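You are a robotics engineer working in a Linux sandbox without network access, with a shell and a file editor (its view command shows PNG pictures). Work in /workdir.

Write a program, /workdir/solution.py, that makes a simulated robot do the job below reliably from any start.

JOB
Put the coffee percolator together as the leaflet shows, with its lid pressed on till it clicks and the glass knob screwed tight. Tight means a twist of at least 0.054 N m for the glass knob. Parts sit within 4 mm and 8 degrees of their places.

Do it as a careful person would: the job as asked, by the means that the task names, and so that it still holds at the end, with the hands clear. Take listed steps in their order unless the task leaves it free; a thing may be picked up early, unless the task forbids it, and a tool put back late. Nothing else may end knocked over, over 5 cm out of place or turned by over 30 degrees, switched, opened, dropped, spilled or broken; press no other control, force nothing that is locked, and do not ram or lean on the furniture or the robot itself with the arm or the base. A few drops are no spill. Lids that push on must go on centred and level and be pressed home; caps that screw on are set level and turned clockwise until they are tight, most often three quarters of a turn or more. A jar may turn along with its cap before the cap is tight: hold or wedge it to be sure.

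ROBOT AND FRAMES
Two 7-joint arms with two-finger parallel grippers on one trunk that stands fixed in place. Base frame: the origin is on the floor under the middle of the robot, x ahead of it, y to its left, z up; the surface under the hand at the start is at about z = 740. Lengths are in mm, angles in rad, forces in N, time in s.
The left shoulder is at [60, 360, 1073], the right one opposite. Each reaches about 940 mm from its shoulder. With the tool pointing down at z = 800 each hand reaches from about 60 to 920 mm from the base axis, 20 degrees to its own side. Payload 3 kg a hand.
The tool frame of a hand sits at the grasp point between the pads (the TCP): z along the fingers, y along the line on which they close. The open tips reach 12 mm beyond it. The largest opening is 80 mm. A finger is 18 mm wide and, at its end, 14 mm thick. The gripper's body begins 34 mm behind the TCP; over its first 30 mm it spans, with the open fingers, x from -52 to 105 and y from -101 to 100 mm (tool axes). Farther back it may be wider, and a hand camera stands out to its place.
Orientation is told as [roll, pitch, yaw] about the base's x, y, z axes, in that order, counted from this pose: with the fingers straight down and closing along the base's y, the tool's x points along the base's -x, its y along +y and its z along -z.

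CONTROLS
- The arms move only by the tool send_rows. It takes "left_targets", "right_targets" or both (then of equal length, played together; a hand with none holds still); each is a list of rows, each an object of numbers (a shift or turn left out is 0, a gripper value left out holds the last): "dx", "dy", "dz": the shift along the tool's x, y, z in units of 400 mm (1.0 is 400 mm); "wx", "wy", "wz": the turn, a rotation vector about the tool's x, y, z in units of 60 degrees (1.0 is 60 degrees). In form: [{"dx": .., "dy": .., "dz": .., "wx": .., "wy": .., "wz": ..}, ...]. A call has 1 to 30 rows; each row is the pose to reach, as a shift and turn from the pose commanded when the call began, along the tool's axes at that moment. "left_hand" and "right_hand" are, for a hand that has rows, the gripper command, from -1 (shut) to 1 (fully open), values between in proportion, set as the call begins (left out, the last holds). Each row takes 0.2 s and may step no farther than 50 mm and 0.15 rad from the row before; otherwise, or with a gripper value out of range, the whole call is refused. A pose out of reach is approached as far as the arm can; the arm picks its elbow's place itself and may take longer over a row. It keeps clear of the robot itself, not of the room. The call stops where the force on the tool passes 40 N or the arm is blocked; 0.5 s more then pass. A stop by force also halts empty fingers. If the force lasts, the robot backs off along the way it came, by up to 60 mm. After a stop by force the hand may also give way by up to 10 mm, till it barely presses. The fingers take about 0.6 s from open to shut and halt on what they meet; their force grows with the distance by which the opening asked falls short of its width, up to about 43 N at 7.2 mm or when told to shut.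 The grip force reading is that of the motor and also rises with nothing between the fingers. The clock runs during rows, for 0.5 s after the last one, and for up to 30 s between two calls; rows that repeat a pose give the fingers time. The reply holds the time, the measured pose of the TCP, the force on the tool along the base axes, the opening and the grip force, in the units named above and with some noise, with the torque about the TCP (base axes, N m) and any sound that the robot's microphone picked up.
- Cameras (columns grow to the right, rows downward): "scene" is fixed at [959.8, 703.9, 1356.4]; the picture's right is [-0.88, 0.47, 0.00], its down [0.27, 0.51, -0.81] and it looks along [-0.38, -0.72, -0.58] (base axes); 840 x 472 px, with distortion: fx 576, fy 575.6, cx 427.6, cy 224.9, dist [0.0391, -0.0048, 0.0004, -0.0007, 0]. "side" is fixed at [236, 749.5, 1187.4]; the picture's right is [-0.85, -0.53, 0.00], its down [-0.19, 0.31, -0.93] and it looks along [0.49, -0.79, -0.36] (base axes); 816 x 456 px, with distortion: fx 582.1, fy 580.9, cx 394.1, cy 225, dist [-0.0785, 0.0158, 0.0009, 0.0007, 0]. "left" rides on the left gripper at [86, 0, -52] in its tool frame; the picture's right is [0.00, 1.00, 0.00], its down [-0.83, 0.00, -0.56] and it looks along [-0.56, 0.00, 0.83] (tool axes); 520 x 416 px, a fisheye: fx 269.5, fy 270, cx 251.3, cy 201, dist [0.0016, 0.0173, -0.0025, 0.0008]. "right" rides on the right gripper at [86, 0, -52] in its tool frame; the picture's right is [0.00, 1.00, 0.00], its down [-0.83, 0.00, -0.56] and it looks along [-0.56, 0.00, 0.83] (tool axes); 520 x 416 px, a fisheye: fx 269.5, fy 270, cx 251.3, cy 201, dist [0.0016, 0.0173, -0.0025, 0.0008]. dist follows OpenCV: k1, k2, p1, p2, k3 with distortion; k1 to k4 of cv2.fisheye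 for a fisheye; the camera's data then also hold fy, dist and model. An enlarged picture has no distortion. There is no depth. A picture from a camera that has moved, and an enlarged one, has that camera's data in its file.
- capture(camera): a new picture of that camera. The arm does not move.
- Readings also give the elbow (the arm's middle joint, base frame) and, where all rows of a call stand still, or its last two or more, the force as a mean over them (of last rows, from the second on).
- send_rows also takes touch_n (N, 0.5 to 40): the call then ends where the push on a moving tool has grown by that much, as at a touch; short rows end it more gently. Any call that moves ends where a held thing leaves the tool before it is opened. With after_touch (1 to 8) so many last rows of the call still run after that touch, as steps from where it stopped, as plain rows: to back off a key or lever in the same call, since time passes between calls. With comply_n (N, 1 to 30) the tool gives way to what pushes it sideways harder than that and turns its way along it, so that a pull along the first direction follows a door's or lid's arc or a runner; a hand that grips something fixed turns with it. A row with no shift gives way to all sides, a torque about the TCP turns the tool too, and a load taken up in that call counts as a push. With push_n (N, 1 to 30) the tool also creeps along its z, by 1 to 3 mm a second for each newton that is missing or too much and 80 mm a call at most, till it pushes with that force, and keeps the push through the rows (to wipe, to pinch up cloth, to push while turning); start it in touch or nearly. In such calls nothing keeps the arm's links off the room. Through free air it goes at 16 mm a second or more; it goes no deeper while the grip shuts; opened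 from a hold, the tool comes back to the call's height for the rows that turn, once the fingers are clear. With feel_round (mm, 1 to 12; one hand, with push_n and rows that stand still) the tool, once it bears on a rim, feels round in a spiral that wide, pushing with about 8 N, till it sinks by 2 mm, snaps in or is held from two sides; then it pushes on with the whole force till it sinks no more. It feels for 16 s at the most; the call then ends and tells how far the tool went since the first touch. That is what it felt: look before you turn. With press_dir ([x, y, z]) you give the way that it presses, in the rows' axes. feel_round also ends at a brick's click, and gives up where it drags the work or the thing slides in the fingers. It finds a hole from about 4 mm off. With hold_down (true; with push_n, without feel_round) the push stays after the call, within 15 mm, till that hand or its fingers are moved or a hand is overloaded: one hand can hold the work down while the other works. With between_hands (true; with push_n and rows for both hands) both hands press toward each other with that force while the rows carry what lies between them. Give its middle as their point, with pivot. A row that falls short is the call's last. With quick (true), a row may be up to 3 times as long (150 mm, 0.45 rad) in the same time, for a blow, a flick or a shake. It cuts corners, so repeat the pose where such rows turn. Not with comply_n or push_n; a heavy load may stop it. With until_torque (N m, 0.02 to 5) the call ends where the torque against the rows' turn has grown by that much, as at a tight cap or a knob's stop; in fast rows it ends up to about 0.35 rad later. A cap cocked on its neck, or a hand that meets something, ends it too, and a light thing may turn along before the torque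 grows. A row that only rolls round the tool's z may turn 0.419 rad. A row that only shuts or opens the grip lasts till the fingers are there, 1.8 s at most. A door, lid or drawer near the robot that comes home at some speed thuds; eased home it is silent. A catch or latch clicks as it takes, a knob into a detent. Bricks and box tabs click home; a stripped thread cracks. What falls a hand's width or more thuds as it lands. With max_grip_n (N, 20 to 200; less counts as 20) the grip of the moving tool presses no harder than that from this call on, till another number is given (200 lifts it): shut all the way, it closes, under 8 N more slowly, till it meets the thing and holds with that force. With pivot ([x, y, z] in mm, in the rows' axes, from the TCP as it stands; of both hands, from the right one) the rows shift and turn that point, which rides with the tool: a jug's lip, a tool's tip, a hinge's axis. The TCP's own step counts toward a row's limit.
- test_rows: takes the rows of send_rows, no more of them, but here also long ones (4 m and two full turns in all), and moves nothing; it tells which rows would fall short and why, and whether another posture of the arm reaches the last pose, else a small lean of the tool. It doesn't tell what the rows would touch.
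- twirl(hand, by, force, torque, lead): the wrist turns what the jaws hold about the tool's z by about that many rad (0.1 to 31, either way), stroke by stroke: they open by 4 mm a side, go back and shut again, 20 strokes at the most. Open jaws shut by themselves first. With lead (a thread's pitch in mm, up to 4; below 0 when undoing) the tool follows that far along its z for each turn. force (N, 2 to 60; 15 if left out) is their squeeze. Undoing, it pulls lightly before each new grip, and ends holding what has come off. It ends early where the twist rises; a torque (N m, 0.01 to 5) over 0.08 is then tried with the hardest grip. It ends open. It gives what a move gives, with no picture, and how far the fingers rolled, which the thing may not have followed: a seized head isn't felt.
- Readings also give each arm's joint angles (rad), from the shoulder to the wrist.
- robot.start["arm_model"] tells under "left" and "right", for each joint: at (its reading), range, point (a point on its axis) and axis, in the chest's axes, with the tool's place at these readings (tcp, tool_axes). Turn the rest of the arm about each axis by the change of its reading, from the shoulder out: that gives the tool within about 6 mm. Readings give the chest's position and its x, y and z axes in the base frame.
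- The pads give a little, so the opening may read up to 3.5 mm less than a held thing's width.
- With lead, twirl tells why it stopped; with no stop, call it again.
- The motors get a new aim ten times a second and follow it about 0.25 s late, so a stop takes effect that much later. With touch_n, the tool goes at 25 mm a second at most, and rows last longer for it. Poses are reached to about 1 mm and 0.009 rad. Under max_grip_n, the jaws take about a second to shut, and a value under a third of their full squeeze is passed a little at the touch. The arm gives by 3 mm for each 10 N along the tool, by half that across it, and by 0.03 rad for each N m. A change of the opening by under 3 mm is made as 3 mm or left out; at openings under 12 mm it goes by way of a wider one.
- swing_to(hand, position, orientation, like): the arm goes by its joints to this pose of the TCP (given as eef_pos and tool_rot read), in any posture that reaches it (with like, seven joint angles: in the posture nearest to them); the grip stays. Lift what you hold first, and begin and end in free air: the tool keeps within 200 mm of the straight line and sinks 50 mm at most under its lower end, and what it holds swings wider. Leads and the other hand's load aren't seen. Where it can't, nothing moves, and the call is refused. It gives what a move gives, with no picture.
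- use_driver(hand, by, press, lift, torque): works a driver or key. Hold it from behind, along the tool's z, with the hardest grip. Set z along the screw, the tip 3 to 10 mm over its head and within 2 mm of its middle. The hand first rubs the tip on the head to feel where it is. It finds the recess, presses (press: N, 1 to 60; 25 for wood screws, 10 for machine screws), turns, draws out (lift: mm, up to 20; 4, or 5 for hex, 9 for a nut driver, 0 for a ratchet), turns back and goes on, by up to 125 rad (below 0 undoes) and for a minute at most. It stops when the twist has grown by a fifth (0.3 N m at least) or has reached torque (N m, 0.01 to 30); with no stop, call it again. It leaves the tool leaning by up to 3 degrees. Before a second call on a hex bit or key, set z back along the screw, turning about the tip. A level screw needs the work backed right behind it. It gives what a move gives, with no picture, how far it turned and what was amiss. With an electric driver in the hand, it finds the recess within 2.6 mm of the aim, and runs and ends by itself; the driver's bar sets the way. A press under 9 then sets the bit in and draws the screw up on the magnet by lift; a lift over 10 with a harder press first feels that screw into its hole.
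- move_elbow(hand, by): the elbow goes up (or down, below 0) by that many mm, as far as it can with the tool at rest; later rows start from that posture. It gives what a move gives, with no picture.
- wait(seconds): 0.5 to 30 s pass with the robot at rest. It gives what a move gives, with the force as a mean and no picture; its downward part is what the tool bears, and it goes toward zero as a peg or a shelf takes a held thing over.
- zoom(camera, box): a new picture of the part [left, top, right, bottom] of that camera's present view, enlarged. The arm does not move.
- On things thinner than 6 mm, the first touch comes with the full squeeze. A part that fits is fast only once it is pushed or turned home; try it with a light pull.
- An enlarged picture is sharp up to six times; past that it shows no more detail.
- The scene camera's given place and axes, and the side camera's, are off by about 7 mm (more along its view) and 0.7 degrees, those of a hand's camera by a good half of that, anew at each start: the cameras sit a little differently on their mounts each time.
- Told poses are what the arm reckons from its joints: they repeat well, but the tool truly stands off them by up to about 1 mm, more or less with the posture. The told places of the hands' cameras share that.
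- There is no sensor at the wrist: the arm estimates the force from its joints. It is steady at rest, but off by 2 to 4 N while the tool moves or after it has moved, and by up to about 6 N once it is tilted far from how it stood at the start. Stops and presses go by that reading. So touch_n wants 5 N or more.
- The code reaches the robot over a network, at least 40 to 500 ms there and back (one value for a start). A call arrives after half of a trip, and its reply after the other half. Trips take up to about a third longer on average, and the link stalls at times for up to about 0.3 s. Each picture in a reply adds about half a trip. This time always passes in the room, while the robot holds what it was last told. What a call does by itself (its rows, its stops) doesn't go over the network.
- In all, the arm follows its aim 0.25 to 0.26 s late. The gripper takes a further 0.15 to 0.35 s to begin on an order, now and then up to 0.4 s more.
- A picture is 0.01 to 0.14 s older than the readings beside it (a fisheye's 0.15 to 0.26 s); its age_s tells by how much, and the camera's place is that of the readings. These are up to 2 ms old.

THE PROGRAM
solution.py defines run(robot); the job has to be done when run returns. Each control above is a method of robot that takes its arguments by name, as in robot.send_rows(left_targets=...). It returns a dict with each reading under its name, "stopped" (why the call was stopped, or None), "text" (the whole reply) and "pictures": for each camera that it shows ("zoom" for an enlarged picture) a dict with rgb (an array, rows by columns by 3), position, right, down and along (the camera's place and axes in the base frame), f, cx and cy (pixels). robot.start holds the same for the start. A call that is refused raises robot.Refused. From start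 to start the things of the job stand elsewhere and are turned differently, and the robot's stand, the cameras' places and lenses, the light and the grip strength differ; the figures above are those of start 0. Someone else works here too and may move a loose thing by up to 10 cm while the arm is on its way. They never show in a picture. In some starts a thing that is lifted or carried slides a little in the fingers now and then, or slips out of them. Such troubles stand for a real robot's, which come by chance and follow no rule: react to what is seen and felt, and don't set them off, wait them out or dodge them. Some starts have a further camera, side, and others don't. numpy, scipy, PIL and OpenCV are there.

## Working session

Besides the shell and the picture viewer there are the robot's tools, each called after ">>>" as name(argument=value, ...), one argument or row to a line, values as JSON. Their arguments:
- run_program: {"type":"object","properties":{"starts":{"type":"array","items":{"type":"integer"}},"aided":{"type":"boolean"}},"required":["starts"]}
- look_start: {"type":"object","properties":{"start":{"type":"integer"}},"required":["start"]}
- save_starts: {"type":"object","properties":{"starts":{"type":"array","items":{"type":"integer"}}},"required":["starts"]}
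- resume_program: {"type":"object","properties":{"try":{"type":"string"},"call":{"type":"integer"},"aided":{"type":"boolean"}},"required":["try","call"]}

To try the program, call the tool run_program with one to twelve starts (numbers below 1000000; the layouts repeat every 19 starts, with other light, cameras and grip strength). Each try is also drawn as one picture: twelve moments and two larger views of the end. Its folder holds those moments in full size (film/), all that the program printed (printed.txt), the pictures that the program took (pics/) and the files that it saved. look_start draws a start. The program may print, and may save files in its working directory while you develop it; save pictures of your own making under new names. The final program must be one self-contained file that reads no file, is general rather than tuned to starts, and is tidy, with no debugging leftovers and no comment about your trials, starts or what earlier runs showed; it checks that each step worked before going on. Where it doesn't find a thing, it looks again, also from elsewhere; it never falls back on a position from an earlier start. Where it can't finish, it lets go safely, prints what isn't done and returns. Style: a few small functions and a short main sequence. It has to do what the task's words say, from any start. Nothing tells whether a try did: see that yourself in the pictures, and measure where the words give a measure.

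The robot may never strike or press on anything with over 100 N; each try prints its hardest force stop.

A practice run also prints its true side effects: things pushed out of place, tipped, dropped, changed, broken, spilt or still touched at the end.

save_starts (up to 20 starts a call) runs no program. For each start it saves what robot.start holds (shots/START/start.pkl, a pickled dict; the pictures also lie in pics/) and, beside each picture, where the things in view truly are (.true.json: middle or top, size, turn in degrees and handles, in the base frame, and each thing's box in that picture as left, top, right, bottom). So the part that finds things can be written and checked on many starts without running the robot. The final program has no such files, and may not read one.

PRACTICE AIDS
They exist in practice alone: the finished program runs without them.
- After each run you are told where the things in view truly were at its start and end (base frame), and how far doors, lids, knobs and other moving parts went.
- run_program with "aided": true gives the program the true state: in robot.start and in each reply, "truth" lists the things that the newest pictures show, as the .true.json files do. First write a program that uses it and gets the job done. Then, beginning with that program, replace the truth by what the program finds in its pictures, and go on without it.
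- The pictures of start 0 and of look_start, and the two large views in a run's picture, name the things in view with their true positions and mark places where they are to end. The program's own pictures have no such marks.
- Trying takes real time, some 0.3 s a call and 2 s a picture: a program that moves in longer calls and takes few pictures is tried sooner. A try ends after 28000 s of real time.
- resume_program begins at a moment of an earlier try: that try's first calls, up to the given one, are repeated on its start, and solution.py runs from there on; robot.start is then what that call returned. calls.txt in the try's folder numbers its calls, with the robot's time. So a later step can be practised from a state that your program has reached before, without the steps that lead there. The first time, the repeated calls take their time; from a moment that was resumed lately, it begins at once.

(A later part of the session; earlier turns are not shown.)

```bash
cd /workdir; cat dev/arm.py; cat dev/dbg.py; cat dev/vis2.py
```

```text
class Arm:
    """One arm with its hand camera."""

    def __init__(self, robot, side):
        self.robot, self.side, self.mount = robot, side, np.zeros(6)
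        self.shoulder = np.add(robot.start["chest position"], robot.start["arm_model"][side]["point"][0])
        self.outward = np.sign(self.shoulder[1])
        self.read(robot.start)
        self.aim = self.pos, self.axes

    def read(self, reply):
        self.pos = np.array(reply[self.side + "_eef_pos"])
        self.axes = tool_axes(*reply[self.side + "_tool_rot"][::-1])
        self.width = reply[self.side + "_grip_width"]
        self.force = np.array(reply[self.side + "_wrist_force"])
        self.reply = reply
        return reply

    def overreach(self, pos, axes=DOWN):
        """By how much the wrist would be too far from the shoulder."""
        wrist = (pos - 207 * axes[:, 2] - self.shoulder) @ axes
        return np.hypot(np.hypot(*wrist[:2]) - 88, wrist[2]) - 708

    def move(self, pos=None, axes=None, step=35.0, rest=1, opening=None, **options):
        """A straight move in rows of step mm, and rest rows standing still."""
        start, frame = self.aim
        pos, axes = start if pos is None else np.array(pos, float), frame if axes is None else axes
        shift, turn = (pos - start) @ frame, Rotation.from_matrix(frame.T @ axes).as_rotvec()
        count = int(np.clip(np.ceil(max(np.linalg.norm(shift) / step, np.linalg.norm(turn) / 0.13)), 1, 30 - rest))
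        whole = np.r_[shift / 400, turn / np.radians(60)]
        options[self.side + "_targets"] = [
            dict(zip(("dx", "dy", "dz", "wx", "wy", "wz"), (whole * min(1, i / count)).tolist()))
            for i in range(1, count + rest + 1)]
        if opening is not None:
            options[self.side + "_hand"] = opening / 40 - 1
        reply = self.read(self.robot.send_rows(**options))
        strayed = Rotation.from_matrix(self.axes.T @ axes).magnitude() > 0.025
        if reply["stopped"] or strayed or np.linalg.norm(self.pos - pos) > 3:
            pos = self.pos
        self.aim = pos, self.axes if strayed else axes
        return reply

    def steer(self, offset, target):
        """Bring a point that rides with the tool over the target, by the measured pose."""
        for _ in range(4):
            miss = (target - self.pos - self.axes @ offset) * [1, 1, 0]
            if np.linalg.norm(miss) < 0.4:
                break
            self.move(self.aim[0] + miss)

    def zoom(self, point, size):
        """An enlarged view of what lies within size mm of a point."""
        lens = self.robot.start["pictures"][self.side]
        q = (point - self.pos - self.axes @ CAMERA_AT) @ self.axes @ CAMERA_AXES
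        middle = unit(q[:2]) * np.arccos(unit(q)[2]) * lens["f"] + [lens["cx"], lens["cy"]]
        half = max(44, lens["f"] * np.arctan(size / np.linalg.norm(q)))
        limit = np.array(lens["rgb"].shape[1::-1]) - 1
        middle = np.clip(middle, half, limit - half)
        box = np.r_[middle - half, middle + half].astype(int).tolist()
        return View(self.robot.zoom(camera=self.side, box=box)["pictures"]["zoom"], self.mount)

    def face(self, point, distance, axes=DOWN, aside=(0, -0.25)):
        """Put the camera that far from a point, as well as the arm reaches at a safe height."""
        pos = point - distance * axes @ CAMERA_AXES @ unit(np.r_[aside, 1.0]) - axes @ CAMERA_AT
        pos[2] = max(pos[2], TABLE + 200)
        while self.overreach(pos, axes) > -10:
            pos[:2] += 5 * unit(self.shoulder[:2] - pos[:2])
        self.move(pos, axes, rest=2)


np.set_printoptions(precision=2, suppress=True, linewidth=160)
import time as _time, pickle as _pickle
LOG = open('calls.log', 'w', buffering=1)
def note(*a):
    print(*a); print(*a, file=LOG)
def truth(r):
    t = r['truth']['things'] if isinstance(r['truth'], dict) else r['truth']
    return {x['name'].split()[-1]: x for x in t}
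def true_foot(r, name):
    t = truth(r)[name]
    f = np.r_[t['centre'][:2], t['foot_top_z'][0]]
    if name == 'pot':
        y = np.radians(t['yaw']); f -= 8 * np.array([np.cos(y), np.sin(y), 0])
    return f
def tell(robot, *names):
    T = truth(robot.capture(camera='scene'))
    note('TRUTH', *[f"{n} {T[n]['centre'][:2]} z{T[n]['foot_top_z']} t{T[n]['tilt']} y{T[n]['yaw']};".replace('.0','') for n in names if n in T])
class Logged:
    def __init__(self, robot, layout=None):
        self._r, self.start, self.Refused, self.n = robot, dict(robot.start), robot.Refused, 0
        if 'arm_model' not in self.start or 'left' not in self.start.get('pictures', {}):
            s = _pickle.load(open(f'/workdir/shots/{layout}/start.pkl', 'rb'))
            self.start = {**s, **self.start, 'pictures': s['pictures']}
    def __getattr__(self, name):
        f = getattr(self._r, name)
        def call(**kw):
            r = f(**kw); self.n += 1
            args = {k: (len(v) if k.endswith('targets') else (np.round(v, 2).tolist() if not isinstance(v, str) else v)) for k, v in kw.items()}
            s = f'#{self.n} {name} {args}'
            for k in ('left', 'right'):
                if (k + '_targets' in kw or kw.get('hand') == k or name == 'wait') and k + '_eef_pos' in r:
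                    s += f" | t{r['time']} {r[k+'_eef_pos']} {r[k+'_tool_rot']} F{r[k+'_wrist_force']} T{r[k+'_wrist_torque']} w{r[k+'_grip_width']} g{r[k+'_gripper_force']}"
            if name not in ('zoom', 'capture'):
                s += ' ' + str(r.get('stopped') or '') + ' ' + str([l for l in r['text'].split('\n') if not l.startswith(('left', 'right', 'chest', 'time', 'stopped'))] or '')
                s += str([k for k in r if not k.startswith(('left', 'right', 'chest', 'time', 'stopped', 'text', 'pictures', 'truth'))] or '')
            print(s, file=LOG)
            return r
        return call


def polish(view, rings, pose, shift, lean, pivot=0.0):
    """Search about a pose, coarse to fine: within shift (mm, by axis) and lean (rad) about a height."""
    random = np.random.default_rng(0)
    spread = np.r_[shift, lean, lean]
    best = np.zeros((1, 5))

    def poses(x):
        axes = unit(pose.axis + x[:, 3:] @ circle(pose.axis, 4)[:2])
        return pose.foot + x[:, :3] + pivot * (pose.axis - axes), axes

    for share, blur in ((1, 1.6), (0.25, 0.9), (0.08, 0.5), (0.03, 0.3)):
        tries = best[random.integers(len(best), size=4000)] + random.uniform(-1, 1, (4000, 5)) * spread * share
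        tries = np.clip(np.r_[best, tries], -spread, spread)
        scores = agreement(view, view.grain(max(1, blur * view.scale(pose.foot))), rings, *poses(tries))
        best = tries[np.argsort(-scores)[:12]]
    return Pose(*(x[0] for x in poses(best)))


def edge_pixels(view, ring, pose, width):
    """Where the picture shows the ring's edge, at up to 90 places round it."""
    radius, height, sign = ring
    across = np.arange(-2 * width - 0.3, 2 * width + 0.3, 0.05)
    points = pose.foot + height * pose.axis + circle(pose.axis, 90)[:, None] * (radius + across)[:, None]
    profile = cv2.remap(view.smooth(1.0), view.pixels(points).astype(np.float32), None, cv2.INTER_CUBIC)
    step = profile[:, 8:] - profile[:, :-8]
    strength = sign * step.mean(2) if sign else np.abs(step).mean(2)
    crest = (strength > 4) & (strength >= np.roll(strength, 1, 1)) & (strength >= np.roll(strength, -1, 1))
    crest[:, [0, -1]] = False
    weight = crest * strength * np.exp(-(across[4:-4] / width) ** 2 / 2)
    return view.pixels(points[np.arange(90), weight.argmax(1) + 4][crest.any(1)])


def misses(view, ring, pixels, pose):
    """How far these pixels lie outside the ring, in its plane."""
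    rays, middle = view.rays(pixels), pose.foot + ring[1] * pose.axis
    hits = view.origin + rays * ((middle - view.origin) @ pose.axis / (rays @ pose.axis))[:, None]
    return np.linalg.norm(hits - middle, axis=1) - ring[0]


def fit(view, rings, guess, shift, lean, pivot=0.0):
    """The pose that lays the rings on the picture's edges, and the share of each ring that is seen there."""
    near = polish(view, rings, guess, shift, lean, pivot)
    free = np.r_[shift, lean * 50, lean * 50] + 1e-3

    def pose(x):
        return Pose(near.foot + x[:3], unit(near.axis + x[3:] / 50 @ circle(near.axis, 4)[:2]))

    def errors(x):
        return [misses(view, ring, pixels, pose(x)) for ring, pixels in zip(rings, edges)]

    x = np.zeros(5)
    for width in (0.8, 0.5, 0.5):
        edges = [edge_pixels(view, ring, pose(x), width) for ring in rings]
        x = least_squares(lambda x: np.concatenate(errors(x) + [x / free]), x, loss="cauchy", f_scale=0.25).x
    return pose(x), np.array([np.sum(np.abs(e) < 0.3) / 90 for e in errors(x)])
```

```bash
cd /workdir; cat dev/m1.py; sed -n '/def calibrate/,/^def run/p' runs/008_start0/solution.py | head -80; cat dev/tools.py; cat dev/mont.py
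```

```text
def arms(robot):
    L, R = Arm(robot, 'left'), Arm(robot, 'right')
    R.mount = np.array([-1.8,-0.5,7.6, .28,.61,.15]); L.mount = np.array([4.0,-2.5,2.5,-.4,.07,.05])
    return L, R

def run(robot):
    robot = Logged(robot, 0)
    L, R = arms(robot)
    F = {n: true_foot(robot.start, n) for n in ('pot','stem','basket','plate','lid','knob')}
    R.move([420,-430,1050], DOWN)
    potg = F['pot']
    for arm, part, grip, op in ((L, STEM, 121, 30), (L, BASKET, 43, 35), (R, PLATE, 16.5, 35), (R, LID, 34, 55)):
        note('-----', part.name)
        for attempt in range(3):
            r = robot.capture(camera='scene'); foot = true_foot(r, part.name) if part.name in truth(r) else F[part.name]
            arm.face(foot + part.height / 2 * UP, 250)
            view = arm.zoom(foot + part.height / 2 * UP, 75)
            pose, share = fit(view, part.rings, Pose(foot, UP), (10, 10, 4), 0.02)
            note('locate', pose.foot, pose.axis, share, 'truth', foot)
            foot = pose.foot
            if share.max() < 0.7: return
            arm.move(np.r_[foot[:2], 940], DOWN, opening=op)
            arm.move(foot + (grip + 30) * UP)
            arm.steer(np.zeros(3), foot)
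            arm.move(np.r_[arm.aim[0][:2], foot[2] + grip], step=8, touch_n=8)
            arm.move(opening=0, rest=5)
            held = Pose((foot - arm.pos) @ arm.axes, UP @ arm.axes)
            arm.move(arm.aim[0] + 30 * UP, step=10)
            arm.move(np.r_[arm.aim[0][:2], 915 + grip], step=25)
            if arm.width > 4: arm.move(np.r_[potg[0], potg[1] + 100 * arm.outward, arm.aim[0][2]], step=25, rest=2)
            if arm.width > 4: break
        view = arm.zoom(potg + 135 * UP, 72)
        pot, share = fit(view, POT.rings, Pose(np.r_[potg[:2], 740], UP), (20, 20, 1), 0.005)
        note('pot', pot.foot, pot.axis, share)
        if share.min() < 0.4: return
        target = potg = np.r_[pot.foot[:2], 740]
        if part in (BASKET, PLATE):
            tip, share = fit(view, STEM.rings[2:], Pose(pot.foot + 4 * UP, UP), (4, 4, 0), 0)
            note('tip', tip.foot, share)
            target = tip.foot
        arm.move(np.r_[target[:2], arm.aim[0][2] - 15], step=25, rest=2)
        view = arm.zoom(arm.pos + arm.axes @ held.foot + (part.height * 0.5) * UP, 80)
        pose, share = fit(view, part.rings, Pose(arm.pos + arm.axes @ held.foot, arm.axes @ held.axis), (4, 4, 4), 0.1, grip)
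        seen = Pose((pose.foot - arm.pos) @ arm.axes, pose.axis @ arm.axes)
        note('held', held.foot, held.axis, 'seen', seen.foot, seen.axis * 100, share)
        if share.max() < 0.5: return
        held = seen
        p2, share = fit(view, POT.rings, pot, (3, 3, 0.2), 0.002); note('pot again', p2.foot, share)
        arm.move(arm.aim[0] - 15 * UP)
        arm.steer(held.foot, target)
        tell(robot, 'pot', part.name)
        arm.move(arm.aim[0] - 170 * UP * (1 if part is STEM else 0.6), step=6, touch_n=8)
        note('foot at', arm.pos + arm.axes @ held.foot - potg)
        tell(robot, 'pot', part.name)
        if part is LID:
            for n in (10, 15, 20, 25, 30):
                arm.move(rest=8, push_n=n)
                note('foot at', arm.pos + arm.axes @ held.foot - potg)
                tell(robot, 'pot', part.name)
        arm.move(opening=op - 5, rest=5)
        arm.move(np.r_[arm.aim[0][:2], 960], step=15)
        tell(robot, part.name)
        arm.face(potg + 135 * UP, 200); arm.zoom(potg + 135 * UP, 72)
        if part is BASKET: arm.move([420, 430, 1050])
def calibrate(arm, part, foot):
    shots = []
    h = part.rings[0][1] * UP
    for yaw, dist, aside in ((0, 220, (0, -0.2)), (1.3, 220, (0.2, -0.2)), (0.6, 360, (-0.3, -0.3)), (-0.6, 360, (0.3, -0.3)), (-1.3, 220, (-0.2, -0.2))):
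        arm.face(foot + h, dist, tool_axes(yaw), aside)
        view = View(arm.zoom(foot + h, 72).picture)
        pose, share = fit(view, part.rings, Pose(foot, UP), (15, 15, 15), 0.02)
        shots.append((view, (pose.foot + h[2] * pose.axis - view.origin) @ view.axes, pose.axis @ view.axes))
        print('  cal', part.name, pose.foot, pose.axis * 100, share, arm.reply['stopped'])
    def errors(x):
        out = [x[:6] * [.1, .1, .05, .4, .4, .4]]
        for v, p, a in shots:
            w = View(v.picture, x[:6])
            out += [(w.origin + w.axes @ p - h - np.r_[x[6:], foot[2]]) / 0.3, (w.axes @ a)[:2] / 0.002]
        return np.concatenate(out)
    x = least_squares(errors, np.r_[np.zeros(6), foot[:2]], loss="soft_l1").x
    arm.mount = x[:6]
    print('mount', part.name, arm.mount, 'foot', x[6:], 'truth', foot, 'res', np.abs(errors(x)).mean())

def run(robot):
import json, glob, os, cv2, numpy as np
def pic(path):
    path=path.replace('.png','').replace('.json','')
    p=json.load(open(path+'.json')); p={k:(np.array(v) if isinstance(v,list) else v) for k,v in p.items()}
    p['rgb']=cv2.imread(path+'.png')[...,::-1].copy(); return p
def draw(S, view, rings, pose, img=None, col=(255,0,0), n=40, k=1):
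    img=view.picture['rgb'].copy() if img is None else img
    for r,h,_ in rings:
        for u,v in view.pixels(pose.foot+h*pose.axis+r*S.circle(pose.axis,n if r>10 else 10)):
            cv2.circle(img,(int(round(u*16)),int(round(v*16))),k*16,col,-1,cv2.LINE_AA,4)
    return img
def sheet(path, ims, cols, W=None):
    if W: ims=[cv2.resize(i,(W,int(W*i.shape[0]/i.shape[1])),interpolation=cv2.INTER_AREA) for i in ims]
    h=max(i.shape[0] for i in ims); w=max(i.shape[1] for i in ims)
    M=np.zeros((h*((len(ims)+cols-1)//cols),w*cols,3),np.uint8)
    for k,i in enumerate(ims): M[(k//cols)*h:(k//cols)*h+i.shape[0],(k%cols)*w:(k%cols)*w+i.shape[1]]=i
    cv2.imwrite(path,M[...,::-1])
import sys
from PIL import Image
def mont(out, files, cols, W=None):
    ims=[Image.open(f).convert('RGB') for f in files]
    if W: ims=[im.resize((W,int(im.size[1]*W/im.size[0])),Image.LANCZOS) for im in ims]
    w=max(i.size[0] for i in ims); h=max(i.size[1] for i in ims)
    M=Image.new('RGB',(w*cols,h*((len(ims)+cols-1)//cols)))
    for i,im in enumerate(ims): M.paste(im,((i%cols)*w,(i//cols)*h))
    M.save(out); print(M.size,[i.size for i in ims][:8])
if __name__=='__main__':
    mont(sys.argv[1], sys.argv[4:], int(sys.argv[2]), int(sys.argv[3]) or None)
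```

```bash
cd /workdir; ls runs/010_start0 runs/010_start0/pics | head -80; cat runs/010_start0/calls.log | cut -c1-260 | tail -70
```

```text
runs/010_start0:
calls.log
calls.txt
film
film.png
pics
printed.txt
solution.py

runs/010_start0/pics:
000_left.json
000_left.png
000_right.json
000_right.png
000_scene.json
000_scene.png
000_side.json
000_side.png
002_scene.json
002_scene.png
004_zoom.json
004_zoom.png
013_scene.json
013_scene.png
015_zoom.json
015_zoom.png
028_zoom.json
028_zoom.png
030_zoom.json
030_zoom.png
032_scene.json
032_scene.png
035_scene.json
035_scene.png
038_scene.json
038_scene.png
040_zoom.json
040_zoom.png
041_scene.json
041_scene.png
043_zoom.json
043_zoom.png
053_zoom.json
053_zoom.png
056_zoom.json
056_zoom.png
063_scene.json
063_scene.png
065_scene.json
065_scene.png
068_scene.json
068_scene.png
070_zoom.json
070_zoom.png
072_scene.json
072_scene.png
074_zoom.json
074_zoom.png
088_zoom.json
088_zoom.png
090_zoom.json
090_zoom.png
097_scene.json
097_scene.png
099_scene.json
099_scene.png
102_scene.json
102_scene.png
104_zoom.json
104_zoom.png
105_scene.json
105_scene.png
107_zoom.json
107_zoom.png
121_zoom.json
121_zoom.png
124_zoom.json
124_zoom.png
128_scene.json
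128_scene.png
#82 send_rows {'right_targets': 2} | t114.6 [638.2, 113.2, 901.7] [0.0, 0.0, -0.002] F[1.8, 0.0, -0.7] T[0.02, 0.22, -0.06] w14.1 g43.0  
#83 capture {'camera': 'scene'}
TRUTH pot [632, 116] z[740, 875] t0 y159; plate [637, 113] z[885, 900] t0 y-93;
#84 send_rows {'touch_n': 8, 'right_targets': 18} | t117.2 [638.9, 113.4, 868.7] [0.0, -0.002, -0.002] F[1.7, -0.2, 1.1] T[-0.12, 0.09, -0.09] w14.1 g43.1 stopped in row 7 (right hand): the force on the tool changed by as much as was asked; the commanded pose 
foot at [ -0.76   0.21 111.84]
#85 capture {'camera': 'scene'}
TRUTH pot [632, 116] z[740, 875] t0 y159; plate [638, 113] z[852, 867] t0 y-93;
#86 send_rows {'right_targets': 6, 'right_hand': -0.25} | t119.8 [638.9, 113.4, 868.7] [0.0, -0.002, -0.002] F[1.7, -0.2, 0.7] T[-0.1, 0.1, -0.1] w30.2 g0.0  
#87 send_rows {'right_targets': 8} | t122.0 [637.8, 113.5, 959.7] [0.0, 0.0, -0.002] F[1.4, 0.1, -0.5] T[-0.13, 0.19, -0.17] w30.2 g0.0  
#88 capture {'camera': 'scene'}
TRUTH plate [637, 113] z[852, 867] t0 y-93;
#89 send_rows {'right_targets': 4} | t123.6 [655.3, 112.2, 1010.1] [0.0, 0.0, -0.002] F[1.9, 0.2, -1.8] T[0.05, 0.27, -0.03] w30.2 g0.0  
#90 zoom {'camera': 'right', 'box': [158, 42, 345, 229]}
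----- lid
#91 capture {'camera': 'scene'}
#92 send_rows {'right_targets': 12} | t126.9 [754.4, -207.6, 942.5] [0.0, -0.002, -0.002] F[-1.0, 0.2, -1.0] T[-0.3, 0.07, -0.01] w30.2 g0.0  
#93 zoom {'camera': 'right', 'box': [173, 57, 330, 214]}
locate [ 757.52 -207.9   744.17] [-0.  0.  1.] [1.   0.83 1.  ] truth [ 756. -207.  744.]
#94 send_rows {'right_targets': 2, 'right_hand': 0.38} | t128.2 [756.5, -208.4, 939.9] [0.0, -0.002, -0.002] F[0.6, -0.1, -0.2] T[-0.1, 0.08, 0.01] w55.2 g0.0  
#95 send_rows {'right_targets': 5} | t129.8 [756.5, -208.7, 808.3] [0.0, 0.0, 0.0] F[0.4, -0.7, 0.3] T[0.02, 0.11, -0.23] w55.2 g0.1  
#96 send_rows {'right_targets': 2} | t130.8 [757.5, -207.3, 808.6] [0.0, -0.002, -0.002] F[0.0, -0.9, 0.6] T[-0.06, -0.05, -0.24] w55.2 g0.1  
#97 send_rows {'right_targets': 2} | t131.8 [757.4, -207.4, 808.6] [0.0, -0.002, -0.002] F[0.0, -0.9, 0.6] T[-0.06, -0.05, -0.25] w55.2 g0.0  
#98 send_rows {'right_targets': 2} | t132.9 [757.7, -208.7, 808.7] [0.0, -0.002, -0.002] F[0.6, -0.4, 0.3] T[-0.09, 0.09, -0.22] w55.2 g0.1  
#99 send_rows {'right_targets': 2} | t133.9 [757.4, -207.2, 808.5] [0.0, -0.002, -0.002] F[1.1, -0.6, -0.2] T[0.07, 0.1, -0.2] w55.2 g0.0  
#100 send_rows {'touch_n': 8, 'right_targets': 5} | t135.9 [757.4, -207.6, 778.0] [0.0, 0.0, -0.002] F[1.5, -0.3, -0.4] T[-0.07, 0.24, 0.17] w55.2 g0.1  
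#101 send_rows {'right_targets': 6, 'right_hand': -1.0} | t138.1 [757.5, -207.6, 778.1] [0.0, -0.002, -0.002] F[1.5, -0.3, -0.3] T[-0.07, 0.23, 0.17] w30.9 g43.1  
#102 send_rows {'right_targets': 4} | t139.5 [757.8, -207.6, 808.3] [0.0, -0.002, -0.002] F[0.9, -0.6, -1.5] T[0.04, 0.17, -0.24] w30.9 g42.7  
#103 send_rows {'right_targets': 7} | t141.5 [756.8, -207.4, 948.8] [0.0, -0.002, -0.002] F[1.4, 1.3, -1.8] T[-0.21, 0.03, -0.02] w30.9 g42.6  
#104 send_rows {'right_targets': 13} | t144.7 [638.3, 12.1, 948.7] [0.0, -0.002, -0.002] F[1.8, 0.4, -1.0] T[-0.07, 0.23, -0.15] w30.9 g42.7  
#105 zoom {'camera': 'right', 'box': [307, 101, 509, 303]}
pot [639.27 112.98 740.52] [-0. -0.  1.] [0.73 0.64]
#106 send_rows {'right_targets': 7} | t147.1 [638.4, 112.9, 933.8] [0.0, -0.002, -0.002] F[0.4, 0.8, -0.4] T[-0.11, 0.0, -0.02] w30.9 g42.3  
#107 zoom {'camera': 'right', 'box': [82, 77, 419, 415]}
held [ 0.05 -0.3  33.93] [-0. -0. -1.] seen [ 0.26 -0.57 34.33] [  -0.5    -0.07 -100.  ] [0.66 0.64 0.79]
pot again [638.9  113.42 740.39] [0.27 0.33]
#108 send_rows {'right_targets': 2} | t148.7 [638.3, 112.8, 919.0] [0.0, -0.002, -0.002] F[-0.5, -0.2, -1.3] T[0.1, 0.0, -0.08] w30.9 g42.9  
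#109 send_rows {'right_targets': 2} | t149.7 [639.5, 113.1, 918.6] [0.0, -0.002, -0.002] F[-0.2, -0.2, -1.1] T[0.02, 0.06, -0.07] w30.9 g42.3  
#110 send_rows {'right_targets': 2} | t150.7 [639.5, 113.2, 918.6] [0.0, -0.002, -0.002] F[-0.1, -0.2, -1.0] T[0.01, 0.06, -0.08] w30.9 g42.9  
#111 capture {'camera': 'scene'}
TRUTH pot [632, 116] z[740, 875] t0 y159; lid [639, 113] z[884, 917] t0 y-90;
#112 send_rows {'touch_n': 8, 'right_targets': 18} | t152.6 [639.7, 114.0, 902.6] [0.0, -0.002, -0.002] F[1.2, 0.6, -0.2] T[0.04, 0.16, 0.13] w30.9 g42.5 stopped in row 4 (right hand): the force on the tool changed by as much as was asked; the commanded pose n
foot at [  0.23   0.46 128.27]
#113 capture {'camera': 'scene'}
TRUTH pot [632, 116] z[740, 875] t0 y159; lid [639, 114] z[868, 900] t0 y-90;
#114 send_rows {'push_n': 10, 'right_targets': 9} | t155.1 [639.9, 114.2, 902.4] [0.0, -0.004, -0.002] F[-1.6, -1.9, 9.5] T[-0.06, 0.26, 0.12] w30.9 g42.9  
foot at [  0.5    0.66 128.07]
#115 capture {'camera': 'scene'}
TRUTH pot [632, 116] z[740, 875] t0 y159; lid [639, 114] z[868, 900] t0 y-90;
#116 send_rows {'push_n': 15, 'right_targets': 9} | t157.7 [640.1, 114.3, 902.3] [0.002, -0.004, -0.002] F[-3.4, -3.4, 14.3] T[-0.06, 0.31, 0.12] w30.9 g42.7  
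foot at [  0.7    0.83 127.96]
#117 capture {'camera': 'scene'}
TRUTH pot [632, 116] z[740, 875] t0 y159; lid [639, 114] z[868, 900] t0 y-90;
#118 send_rows {'push_n': 20, 'right_targets': 9} | t160.3 [639.8, 114.1, 901.1] [0.0, -0.004, -0.002] F[-5.4, -5.3, 19.3] T[-0.07, 0.45, 0.05] w30.9 g43.3  ['heard: snap']['heard']
foot at [  0.4    0.56 126.77]
#119 capture {'camera': 'scene'}
TRUTH pot [632, 116] z[740, 875] t0 y159; lid [639, 114] z[867, 899] t0 y-90;
#120 send_rows {'push_n': 25, 'right_targets': 9} | t162.8 [639.9, 114.2, 901.1] [0.002, -0.005, -0.002] F[-7.0, -6.9, 24.0] T[-0.11, 0.48, 0.04] w30.9 g42.5  
foot at [  0.54   0.73 126.76]
#121 capture {'camera': 'scene'}
TRUTH pot [632, 117] z[740, 875] t0 y159; lid [639, 114] z[867, 899] t0 y-90;
#122 send_rows {'push_n': 30, 'right_targets': 9} | t165.6 [640.1, 114.5, 901.1] [0.003, -0.011, -0.002] F[-8.5, -7.3, 30.1] T[-0.09, 0.35, 0.04] w30.9 g43.5  
foot at [  0.94   1.06 126.76]
#123 capture {'camera': 'scene'}
TRUTH pot [632, 117] z[740, 875] t0 y159; lid [639, 114] z[867, 899] t0 y-90;
#124 send_rows {'right_targets': 6, 'right_hand': 0.25} | t169.2 [640.9, 114.2, 901.2] [0.005, -0.011, 0.0] F[1.7, 0.7, 0.5] T[0.02, 0.19, 0.01] w49.8 g0.0  
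#125 send_rows {'right_targets': 5} | t170.8 [639.8, 113.5, 939.4] [0.002, 0.002, 0.001] F[0.9, -0.1, -0.1] T[-0.03, 0.1, -0.13] w49.8 g0.0  
#126 capture {'camera': 'scene'}
TRUTH lid [640, 114] z[867, 899] t0 y-90;
#127 send_rows {'right_targets': 5} | t172.6 [655.7, 113.4, 1010.8] [0.0, 0.002, 0.001] F[1.5, 0.5, -0.1] T[-0.07, 0.25, -0.19] w49.8 g0.1  
#128 zoom {'camera': 'right', 'box': [157, 42, 343, 228]}
```

View /workdir/start0/pics/000_scene.png

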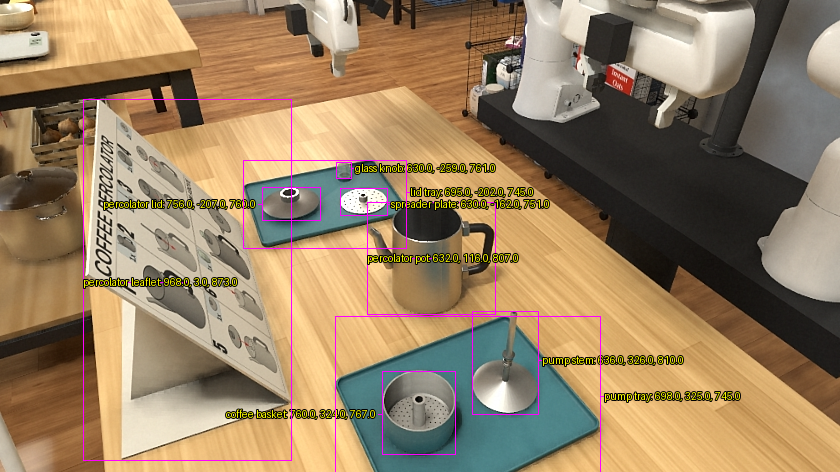

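```bash
cd /workdir; cat dev/t_wide.py; echo ------; cat dev/t_k4.py; echo -----; cat dev/t_h.py; echo ----; cat dev/m3.py; echo; cat runs/013_start0/calls.log | cut -c1-250 | tail -50
```

```text
import sys,pickle,json,glob,time
sys.path.insert(0,'dev')
from vis import *
np.set_printoptions(precision=2,suppress=True,linewidth=170)
for i in range(19):
    s=pickle.load(open(f'shots/{i}/start.pkl','rb'))
    T={}
    for f in glob.glob(f'shots/{i}/pics/*.true.json'):
        for t in json.load(open(f))['things']: T[t['name'].split()[-1]]=np.array(t['centre'])
    out=[]
    t0=time.time()
    for cam,parts in (('left',(STEM,BASKET,POT)),('right',(PLATE,LID,POT))):
        v=View(s['pictures'][cam]); g=v.grain(1.2)
        for p in parts:
            feet=grid(np.array([650,200 if cam=='left' else -150,742.]),(250,350,0),3)
            sc=agreement(v,g,p.rings,feet,UP[None])
            ks=peaks(feet,sc,4); d=[np.linalg.norm(feet[k,:2]-T[p.name][:2]) for k in ks]
            r=[j for j in range(4) if d[j]<25]
            out.append(f"{p.name[:3]} "+(f"#{r[0]} {sc[ks[r[0]]]:.2f}/{sc[ks[1 if r[0]==0 else 0]]:.2f}" if r else f"-- ----/{sc[ks[0]]:.2f}"))
    print(i,' | '.join(out),round(time.time()-t0,1))
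------
import sys; sys.path.insert(0,'dev'); sys.path.insert(0,'src')
import a_see as S, numpy as np, pickle, cv2, json, glob, time
from tools import *
np.set_printoptions(precision=2, suppress=True, linewidth=160)
rows=[]
for s in list(range(19))+list(range(38,57)):
    st=pickle.load(open(f'shots/{s}/start.pkl','rb'))
    T={}
    for f in glob.glob(f'shots/{s}/pics/*.true.json'):
        for t in json.load(open(f))['things']: T[t['name']]=t
    v=S.View(st['pictures']['right']); im=v.smooth(1.5)+8; tint=np.log(im[...,2]/im[...,0])
    P=S.grid(np.array([650,-200,745.]),200,4); a=S.sample(tint,v.pixels(P),np.nan)
    k=S.sample(tint,v.pixels(np.array(T['glass knob']['centre'])+np.zeros((1,3))),np.nan)[0]
    rows.append([s,np.nanmedian(a[a<-.25]),np.nanmedian(a[a>.15]),k,T['glass knob']['centre'][2]])
rows=np.array(rows); print(rows.T[1:4].min(1),rows.T[1:4].max(1)); print(rows[np.argsort(rows[:,1])])
-----
import sys; sys.path.insert(0,'dev'); sys.path.insert(0,'src')
import a_see as S, numpy as np, pickle, cv2, json, glob
from tools import *
np.set_printoptions(precision=2, suppress=True, linewidth=160)
st=pickle.load(open('shots/0/start.pkl','rb'))
print({k:np.array(v).round(2).tolist() for k,v in st['arm_model']['right'].items() if k in('at','range')})
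# tray clearance
for s in range(19):
    T={}
    for f in glob.glob(f'shots/{s}/pics/*.true.json'):
        for t in json.load(open(f))['things']: T[t['name']]=t
    p=T['percolator pot']; y=np.radians(p['yaw']); c=np.array(p['centre'][:2])-8*np.array([np.cos(y),np.sin(y)])
    sh=np.array([60,-360.]); d=np.linalg.norm(c-sh)
    def gap(q):
        out=[]
        for n in ('lid tray','pump tray'):
            t=T[n]; a=np.radians(t['yaw']); R=np.array([[np.cos(a),-np.sin(a)],[np.sin(a),np.cos(a)]])
            l=np.abs((q-np.array(t['centre'][:2]))@R)-np.array(t['size'][:2])/2
            out.append(round(np.linalg.norm(np.maximum(l,0))-50))
        return out
    lf=T.get('percolator leaflet',{}).get('centre')
    print(s,c.round(),round(d),'gaps',gap(c),'after',gap(c+(sh-c)/d*max(0,d-783)) if d>783 else '', 'leaflet',lf)
mR=np.array([-1.8,-0.5,7.6, .28,.61,.15]); ims=[]
for n,m in (('010_start0/pics/000_right',mR),('010_start0/pics/000_left',np.array([4.0,-2.5,2.5,-.4,.07,.05])),('008_start0/pics/007_zoom',mR),('008_start0/pics/010_zoom',mR)):
    v=S.View(pic('runs/'+n),m); im=v.picture['rgb'].copy(); k=3 if 'zoom' not in n else 1
    im=cv2.resize(im,None,fx=k,fy=k,interpolation=cv2.INTER_CUBIC)
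    w=S.heading(np.radians(159))
    for z,col in ((855,(255,0,0)),(790,(0,255,0))):
        for r in (60,70,80,90,100):
            u=(v.pixels(np.array([639.4,113.1,z])+r*w)+.5)*k-.5; cv2.circle(im,tuple(int(x) for x in u),2,col,-1)
    if k>1:
        u=(v.pixels(np.array([620,120,830.]))*k).astype(int); u=np.clip(u,260,np.array(im.shape[1::-1])-260); im=im[u[1]-260:u[1]+260,u[0]-260:u[0]+260]
    ims.append(im)
sheet('dev/a.png',ims,4,400)
----

def arms(robot):
    L, R = Arm(robot, 'left'), Arm(robot, 'right')
    R.mount = np.array([-1.8,-0.5,7.6, .28,.61,.15]); L.mount = np.array([4.0,-2.5,2.5,-.4,.07,.05])
    return L, R
def roll(arm, a, **kw):
    n = kw.pop('n', 2)
    rows = [dict(wz=np.degrees(a) / 60 * min(1, (i + 1) / n)) for i in range(n + kw.pop('rest', 0))]
    r = arm.read(arm.robot.send_rows(right_targets=rows, **kw))
    arm.aim = arm.pos, arm.axes
    T = truth(arm.robot.capture(camera='scene'))
    y = [T[n]['yaw'] for n in ('pot', 'lid', 'knob')]
    note(kw, 'yaw', round(np.degrees(r['right_tool_rot'][2]), 1), 'Tz', r['right_wrist_torque'][2], 'z', arm.pos[2], 'w', arm.width, y, 'rel', (y[2] - y[1] + 180) % 360 - 180, r.get('heard'), (r['stopped'] or '')[:60])
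    return r
def run(robot):
    robot = Logged(robot, 0)
    robot.start.update({k: v for k, v in robot.wait(seconds=0.5).items() if k != 'pictures'})
    L, R = arms(robot); arm = R
    roll(arm, -np.pi / 2, n=10)
    arm.move(opening=0, rest=5)
    arm.move(rest=6, push_n=20)
    for t in (0.02, 0.03, 0.04, 0.05, 0.05):
        roll(arm, np.radians(22), n=16, push_n=20, until_torque=t)
    for t in (0.04, 0.06, 0.08, 0.1, 0.15, 0.2, 0.3):
        arm.move(opening=42, rest=4); roll(arm, 0); arm.move(opening=0, rest=5)
        arm.move(rest=6, push_n=25)
        roll(arm, np.radians(30), n=30, push_n=25, until_torque=t)
    arm.move(opening=42, rest=4); roll(arm, 0)

{'push_n': 25, 'until_torque': 0.06} yaw -38.4 Tz -0.21 z 916.8 w 28.3 [146.0, -103.0, -49.0] rel 54.0 None 
#30 send_rows {'right_targets': 5, 'right_hand': 0.05} | t279.6 [643.8, 114.8, 916.3] [0.015, -0.025, -0.67] F[1.9, 0.6, 0.6] T[-0.15, 0.28, -0.2] w42.3 g0.0  
#31 send_rows {'right_targets': 2} | t280.6 [643.8, 114.8, 916.2] [0.015, -0.025, -0.67] F[1.9, 0.6, 0.6] T[-0.16, 0.28, -0.2] w42.3 g0.0  
#32 capture {'camera': 'scene'}
{} yaw -38.4 Tz -0.2 z 916.2 w 42.3 [146.0, -103.0, -49.0] rel 54.0 None 
#33 send_rows {'right_targets': 6, 'right_hand': -1.0} | t282.9 [643.8, 114.6, 916.2] [0.015, -0.025, -0.67] F[1.6, 0.7, 0.6] T[-0.19, 0.18, -0.21] w28.3 g42.8  
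#34 send_rows {'push_n': 25, 'right_targets': 7} | t284.9 [644.1, 114.9, 916.2] [0.016, -0.025, -0.669] F[-5.8, -6.0, 24.5] T[-0.36, 0.45, -0.2] w28.3 g43.0  
#35 send_rows {'right_targets': 30, 'push_n': 25, 'until_torque': 0.08} | t286.1 [644.2, 114.6, 916.2] [0.016, -0.023, -0.7] F[-0.6, -0.6, 2.0] T[-0.16, 0.24, -0.06] w28.3 g42.7 stopped in row 3 (right hand): the torque grew by the amount asked; the 
#36 capture {'camera': 'scene'}
{'push_n': 25, 'until_torque': 0.08} yaw -40.1 Tz -0.06 z 916.2 w 28.3 [146.0, -103.0, -51.0] rel 52.0 None stopped in row 3 (right hand): the torque grew by the amount
#37 send_rows {'right_targets': 5, 'right_hand': 0.05} | t288.1 [644.4, 115.0, 915.0] [0.014, -0.023, -0.7] F[1.2, 0.4, -0.1] T[-0.14, 0.26, -0.08] w42.3 g0.1  
#38 send_rows {'right_targets': 2} | t289.1 [644.4, 115.0, 915.0] [0.014, -0.023, -0.7] F[1.1, 0.4, -0.2] T[-0.13, 0.25, -0.08] w42.3 g0.0  
#39 capture {'camera': 'scene'}
{} yaw -40.1 Tz -0.08 z 915.0 w 42.3 [146.0, -103.0, -51.0] rel 52.0 None 
#40 send_rows {'right_targets': 6, 'right_hand': -1.0} | t291.3 [644.3, 114.8, 914.9] [0.014, -0.023, -0.7] F[0.7, -0.1, 0.0] T[-0.14, 0.21, -0.03] w28.3 g42.9  
#41 send_rows {'push_n': 25, 'right_targets': 7} | t293.3 [644.8, 115.2, 915.0] [0.014, -0.023, -0.698] F[-6.1, -6.7, 24.5] T[-0.45, 0.56, 0.06] w28.3 g43.1  
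#42 send_rows {'right_targets': 30, 'push_n': 25, 'until_torque': 0.1} | t294.9 [645.2, 115.4, 915.2] [0.012, -0.023, -0.763] F[-0.5, -1.8, 2.1] T[-0.16, 0.06, -0.13] w28.3 g43.8 stopped in row 6 (right hand): the torque grew by the amount asked; the
#43 capture {'camera': 'scene'}
{'push_n': 25, 'until_torque': 0.1} yaw -43.7 Tz -0.13 z 915.2 w 28.3 [146.0, -102.0, -55.0] rel 47.0 None stopped in row 6 (right hand): the torque grew by the amount
#44 send_rows {'right_targets': 5, 'right_hand': 0.05} | t297.1 [645.0, 115.2, 915.1] [0.014, -0.023, -0.763] F[1.0, 0.6, 0.0] T[-0.2, 0.11, -0.18] w42.3 g0.1  
#45 send_rows {'right_targets': 2} | t298.1 [645.0, 115.2, 915.1] [0.014, -0.023, -0.763] F[1.1, 0.6, 0.1] T[-0.19, 0.12, -0.19] w42.3 g0.0  
#46 capture {'camera': 'scene'}
{} yaw -43.7 Tz -0.19 z 915.1 w 42.3 [146.0, -102.0, -55.0] rel 47.0 None 
#47 send_rows {'right_targets': 6, 'right_hand': -1.0} | t300.5 [645.0, 115.2, 915.1] [0.014, -0.023, -0.763] F[1.1, 0.6, -0.1] T[-0.2, 0.11, -0.21] w28.3 g43.1  
#48 send_rows {'push_n': 25, 'right_targets': 7} | t302.5 [645.3, 115.4, 915.1] [0.014, -0.021, -0.763] F[-6.1, -5.5, 24.0] T[-0.42, 0.44, -0.18] w28.3 g42.9  
#49 send_rows {'right_targets': 30, 'push_n': 25, 'until_torque': 0.15} | t307.3 [645.3, 115.4, 914.9] [0.014, -0.019, -0.962] F[-0.1, -1.2, 4.2] T[-0.23, 0.24, 0.05] w28.3 g42.6 stopped in row 13 (right hand): the torque grew by the amount asked; th
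#50 capture {'camera': 'scene'}
{'push_n': 25, 'until_torque': 0.15} yaw -55.1 Tz 0.05 z 914.9 w 28.3 [146.0, -102.0, -67.0] rel 35.0 None stopped in row 13 (right hand): the torque grew by the amoun
#51 send_rows {'right_targets': 5, 'right_hand': 0.05} | t309.9 [645.3, 115.3, 915.0] [0.014, -0.019, -0.962] F[2.0, 0.6, 0.2] T[-0.2, 0.21, 0.06] w42.3 g0.0  
#52 send_rows {'right_targets': 2} | t310.9 [645.3, 115.3, 914.9] [0.014, -0.019, -0.962] F[1.9, 0.6, 0.1] T[-0.22, 0.2, 0.06] w42.3 g0.1  
#53 capture {'camera': 'scene'}
{} yaw -55.1 Tz 0.06 z 914.9 w 42.3 [146.0, -102.0, -67.0] rel 35.0 None 
#54 send_rows {'right_targets': 6, 'right_hand': -1.0} | t313.3 [645.3, 115.3, 914.9] [0.014, -0.019, -0.962] F[1.9, 0.7, 0.1] T[-0.21, 0.2, 0.06] w28.1 g42.9  
#55 send_rows {'push_n': 25, 'right_targets': 7} | t315.3 [645.6, 115.7, 914.9] [0.016, -0.017, -0.962] F[-5.2, -5.7, 24.0] T[-0.42, 0.48, 0.09] w28.1 g42.8  
#56 send_rows {'right_targets': 30, 'push_n': 25, 'until_torque': 0.2} | t321.9 [645.6, 116.2, 914.6] [0.023, 0.0, -1.484] F[-7.4, -4.4, 24.0] T[0.0, 0.32, 0.05] w28.1 g43.2  
#57 capture {'camera': 'scene'}
{'push_n': 25, 'until_torque': 0.2} yaw -85.0 Tz 0.05 z 914.6 w 28.1 [146.0, -102.0, -98.0] rel 4.0 None 
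#58 send_rows {'right_targets': 5, 'right_hand': 0.05} | t324.9 [645.9, 116.3, 914.5] [0.023, 0.002, -1.482] F[1.0, 0.7, -0.8] T[-0.01, 0.13, -0.05] w42.1 g0.1  
#59 send_rows {'right_targets': 2} | t325.9 [645.9, 116.3, 914.6] [0.023, 0.002, -1.482] F[0.9, 0.7, -0.8] T[-0.01, 0.12, -0.05] w42.1 g0.0  
#60 capture {'camera': 'scene'}
{} yaw -84.9 Tz -0.05 z 914.6 w 42.1 [146.0, -102.0, -98.0] rel 4.0 None 
#61 send_rows {'right_targets': 6, 'right_hand': -1.0} | t328.3 [645.9, 116.3, 914.6] [0.023, 0.002, -1.482] F[0.9, 0.6, -0.8] T[-0.01, 0.14, -0.02] w28.1 g43.2  
#62 send_rows {'push_n': 25, 'right_targets': 7} | t330.3 [646.2, 116.5, 914.6] [0.022, 0.002, -1.48] F[-6.6, -4.7, 24.4] T[-0.13, 0.42, 0.01] w28.1 g43.2  
#63 send_rows {'right_targets': 30, 'push_n': 25, 'until_torque': 0.3} | t334.6 [646.8, 118.4, 914.1] [0.023, 0.011, -1.735] F[-0.4, 1.9, 0.5] T[-0.11, 0.12, 0.03] w28.1 g43.0 stopped in row 17 (right hand): the torque grew by the amount asked; the c
#64 capture {'camera': 'scene'}
{'push_n': 25, 'until_torque': 0.3} yaw -99.4 Tz 0.03 z 914.1 w 28.1 [144.0, -105.0, -113.0] rel -8.0 None stopped in row 17 (right hand): the torque grew by the amoun
#65 send_rows {'right_targets': 5, 'right_hand': 0.05} | t337.0 [646.8, 118.4, 914.1] [0.023, 0.011, -1.735] F[0.9, 1.1, -0.3] T[-0.12, 0.11, -0.02] w42.1 g0.1  
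#66 send_rows {'right_targets': 2} | t338.0 [646.8, 118.4, 914.1] [0.023, 0.011, -1.735] F[0.8, 1.1, -0.3] T[-0.12, 0.1, -0.02] w42.1 g0.0  
#67 capture {'camera': 'scene'}
{} yaw -99.4 Tz -0.02 z 914.1 w 42.1 [144.0, -105.0, -113.0] rel -8.0 None 
```

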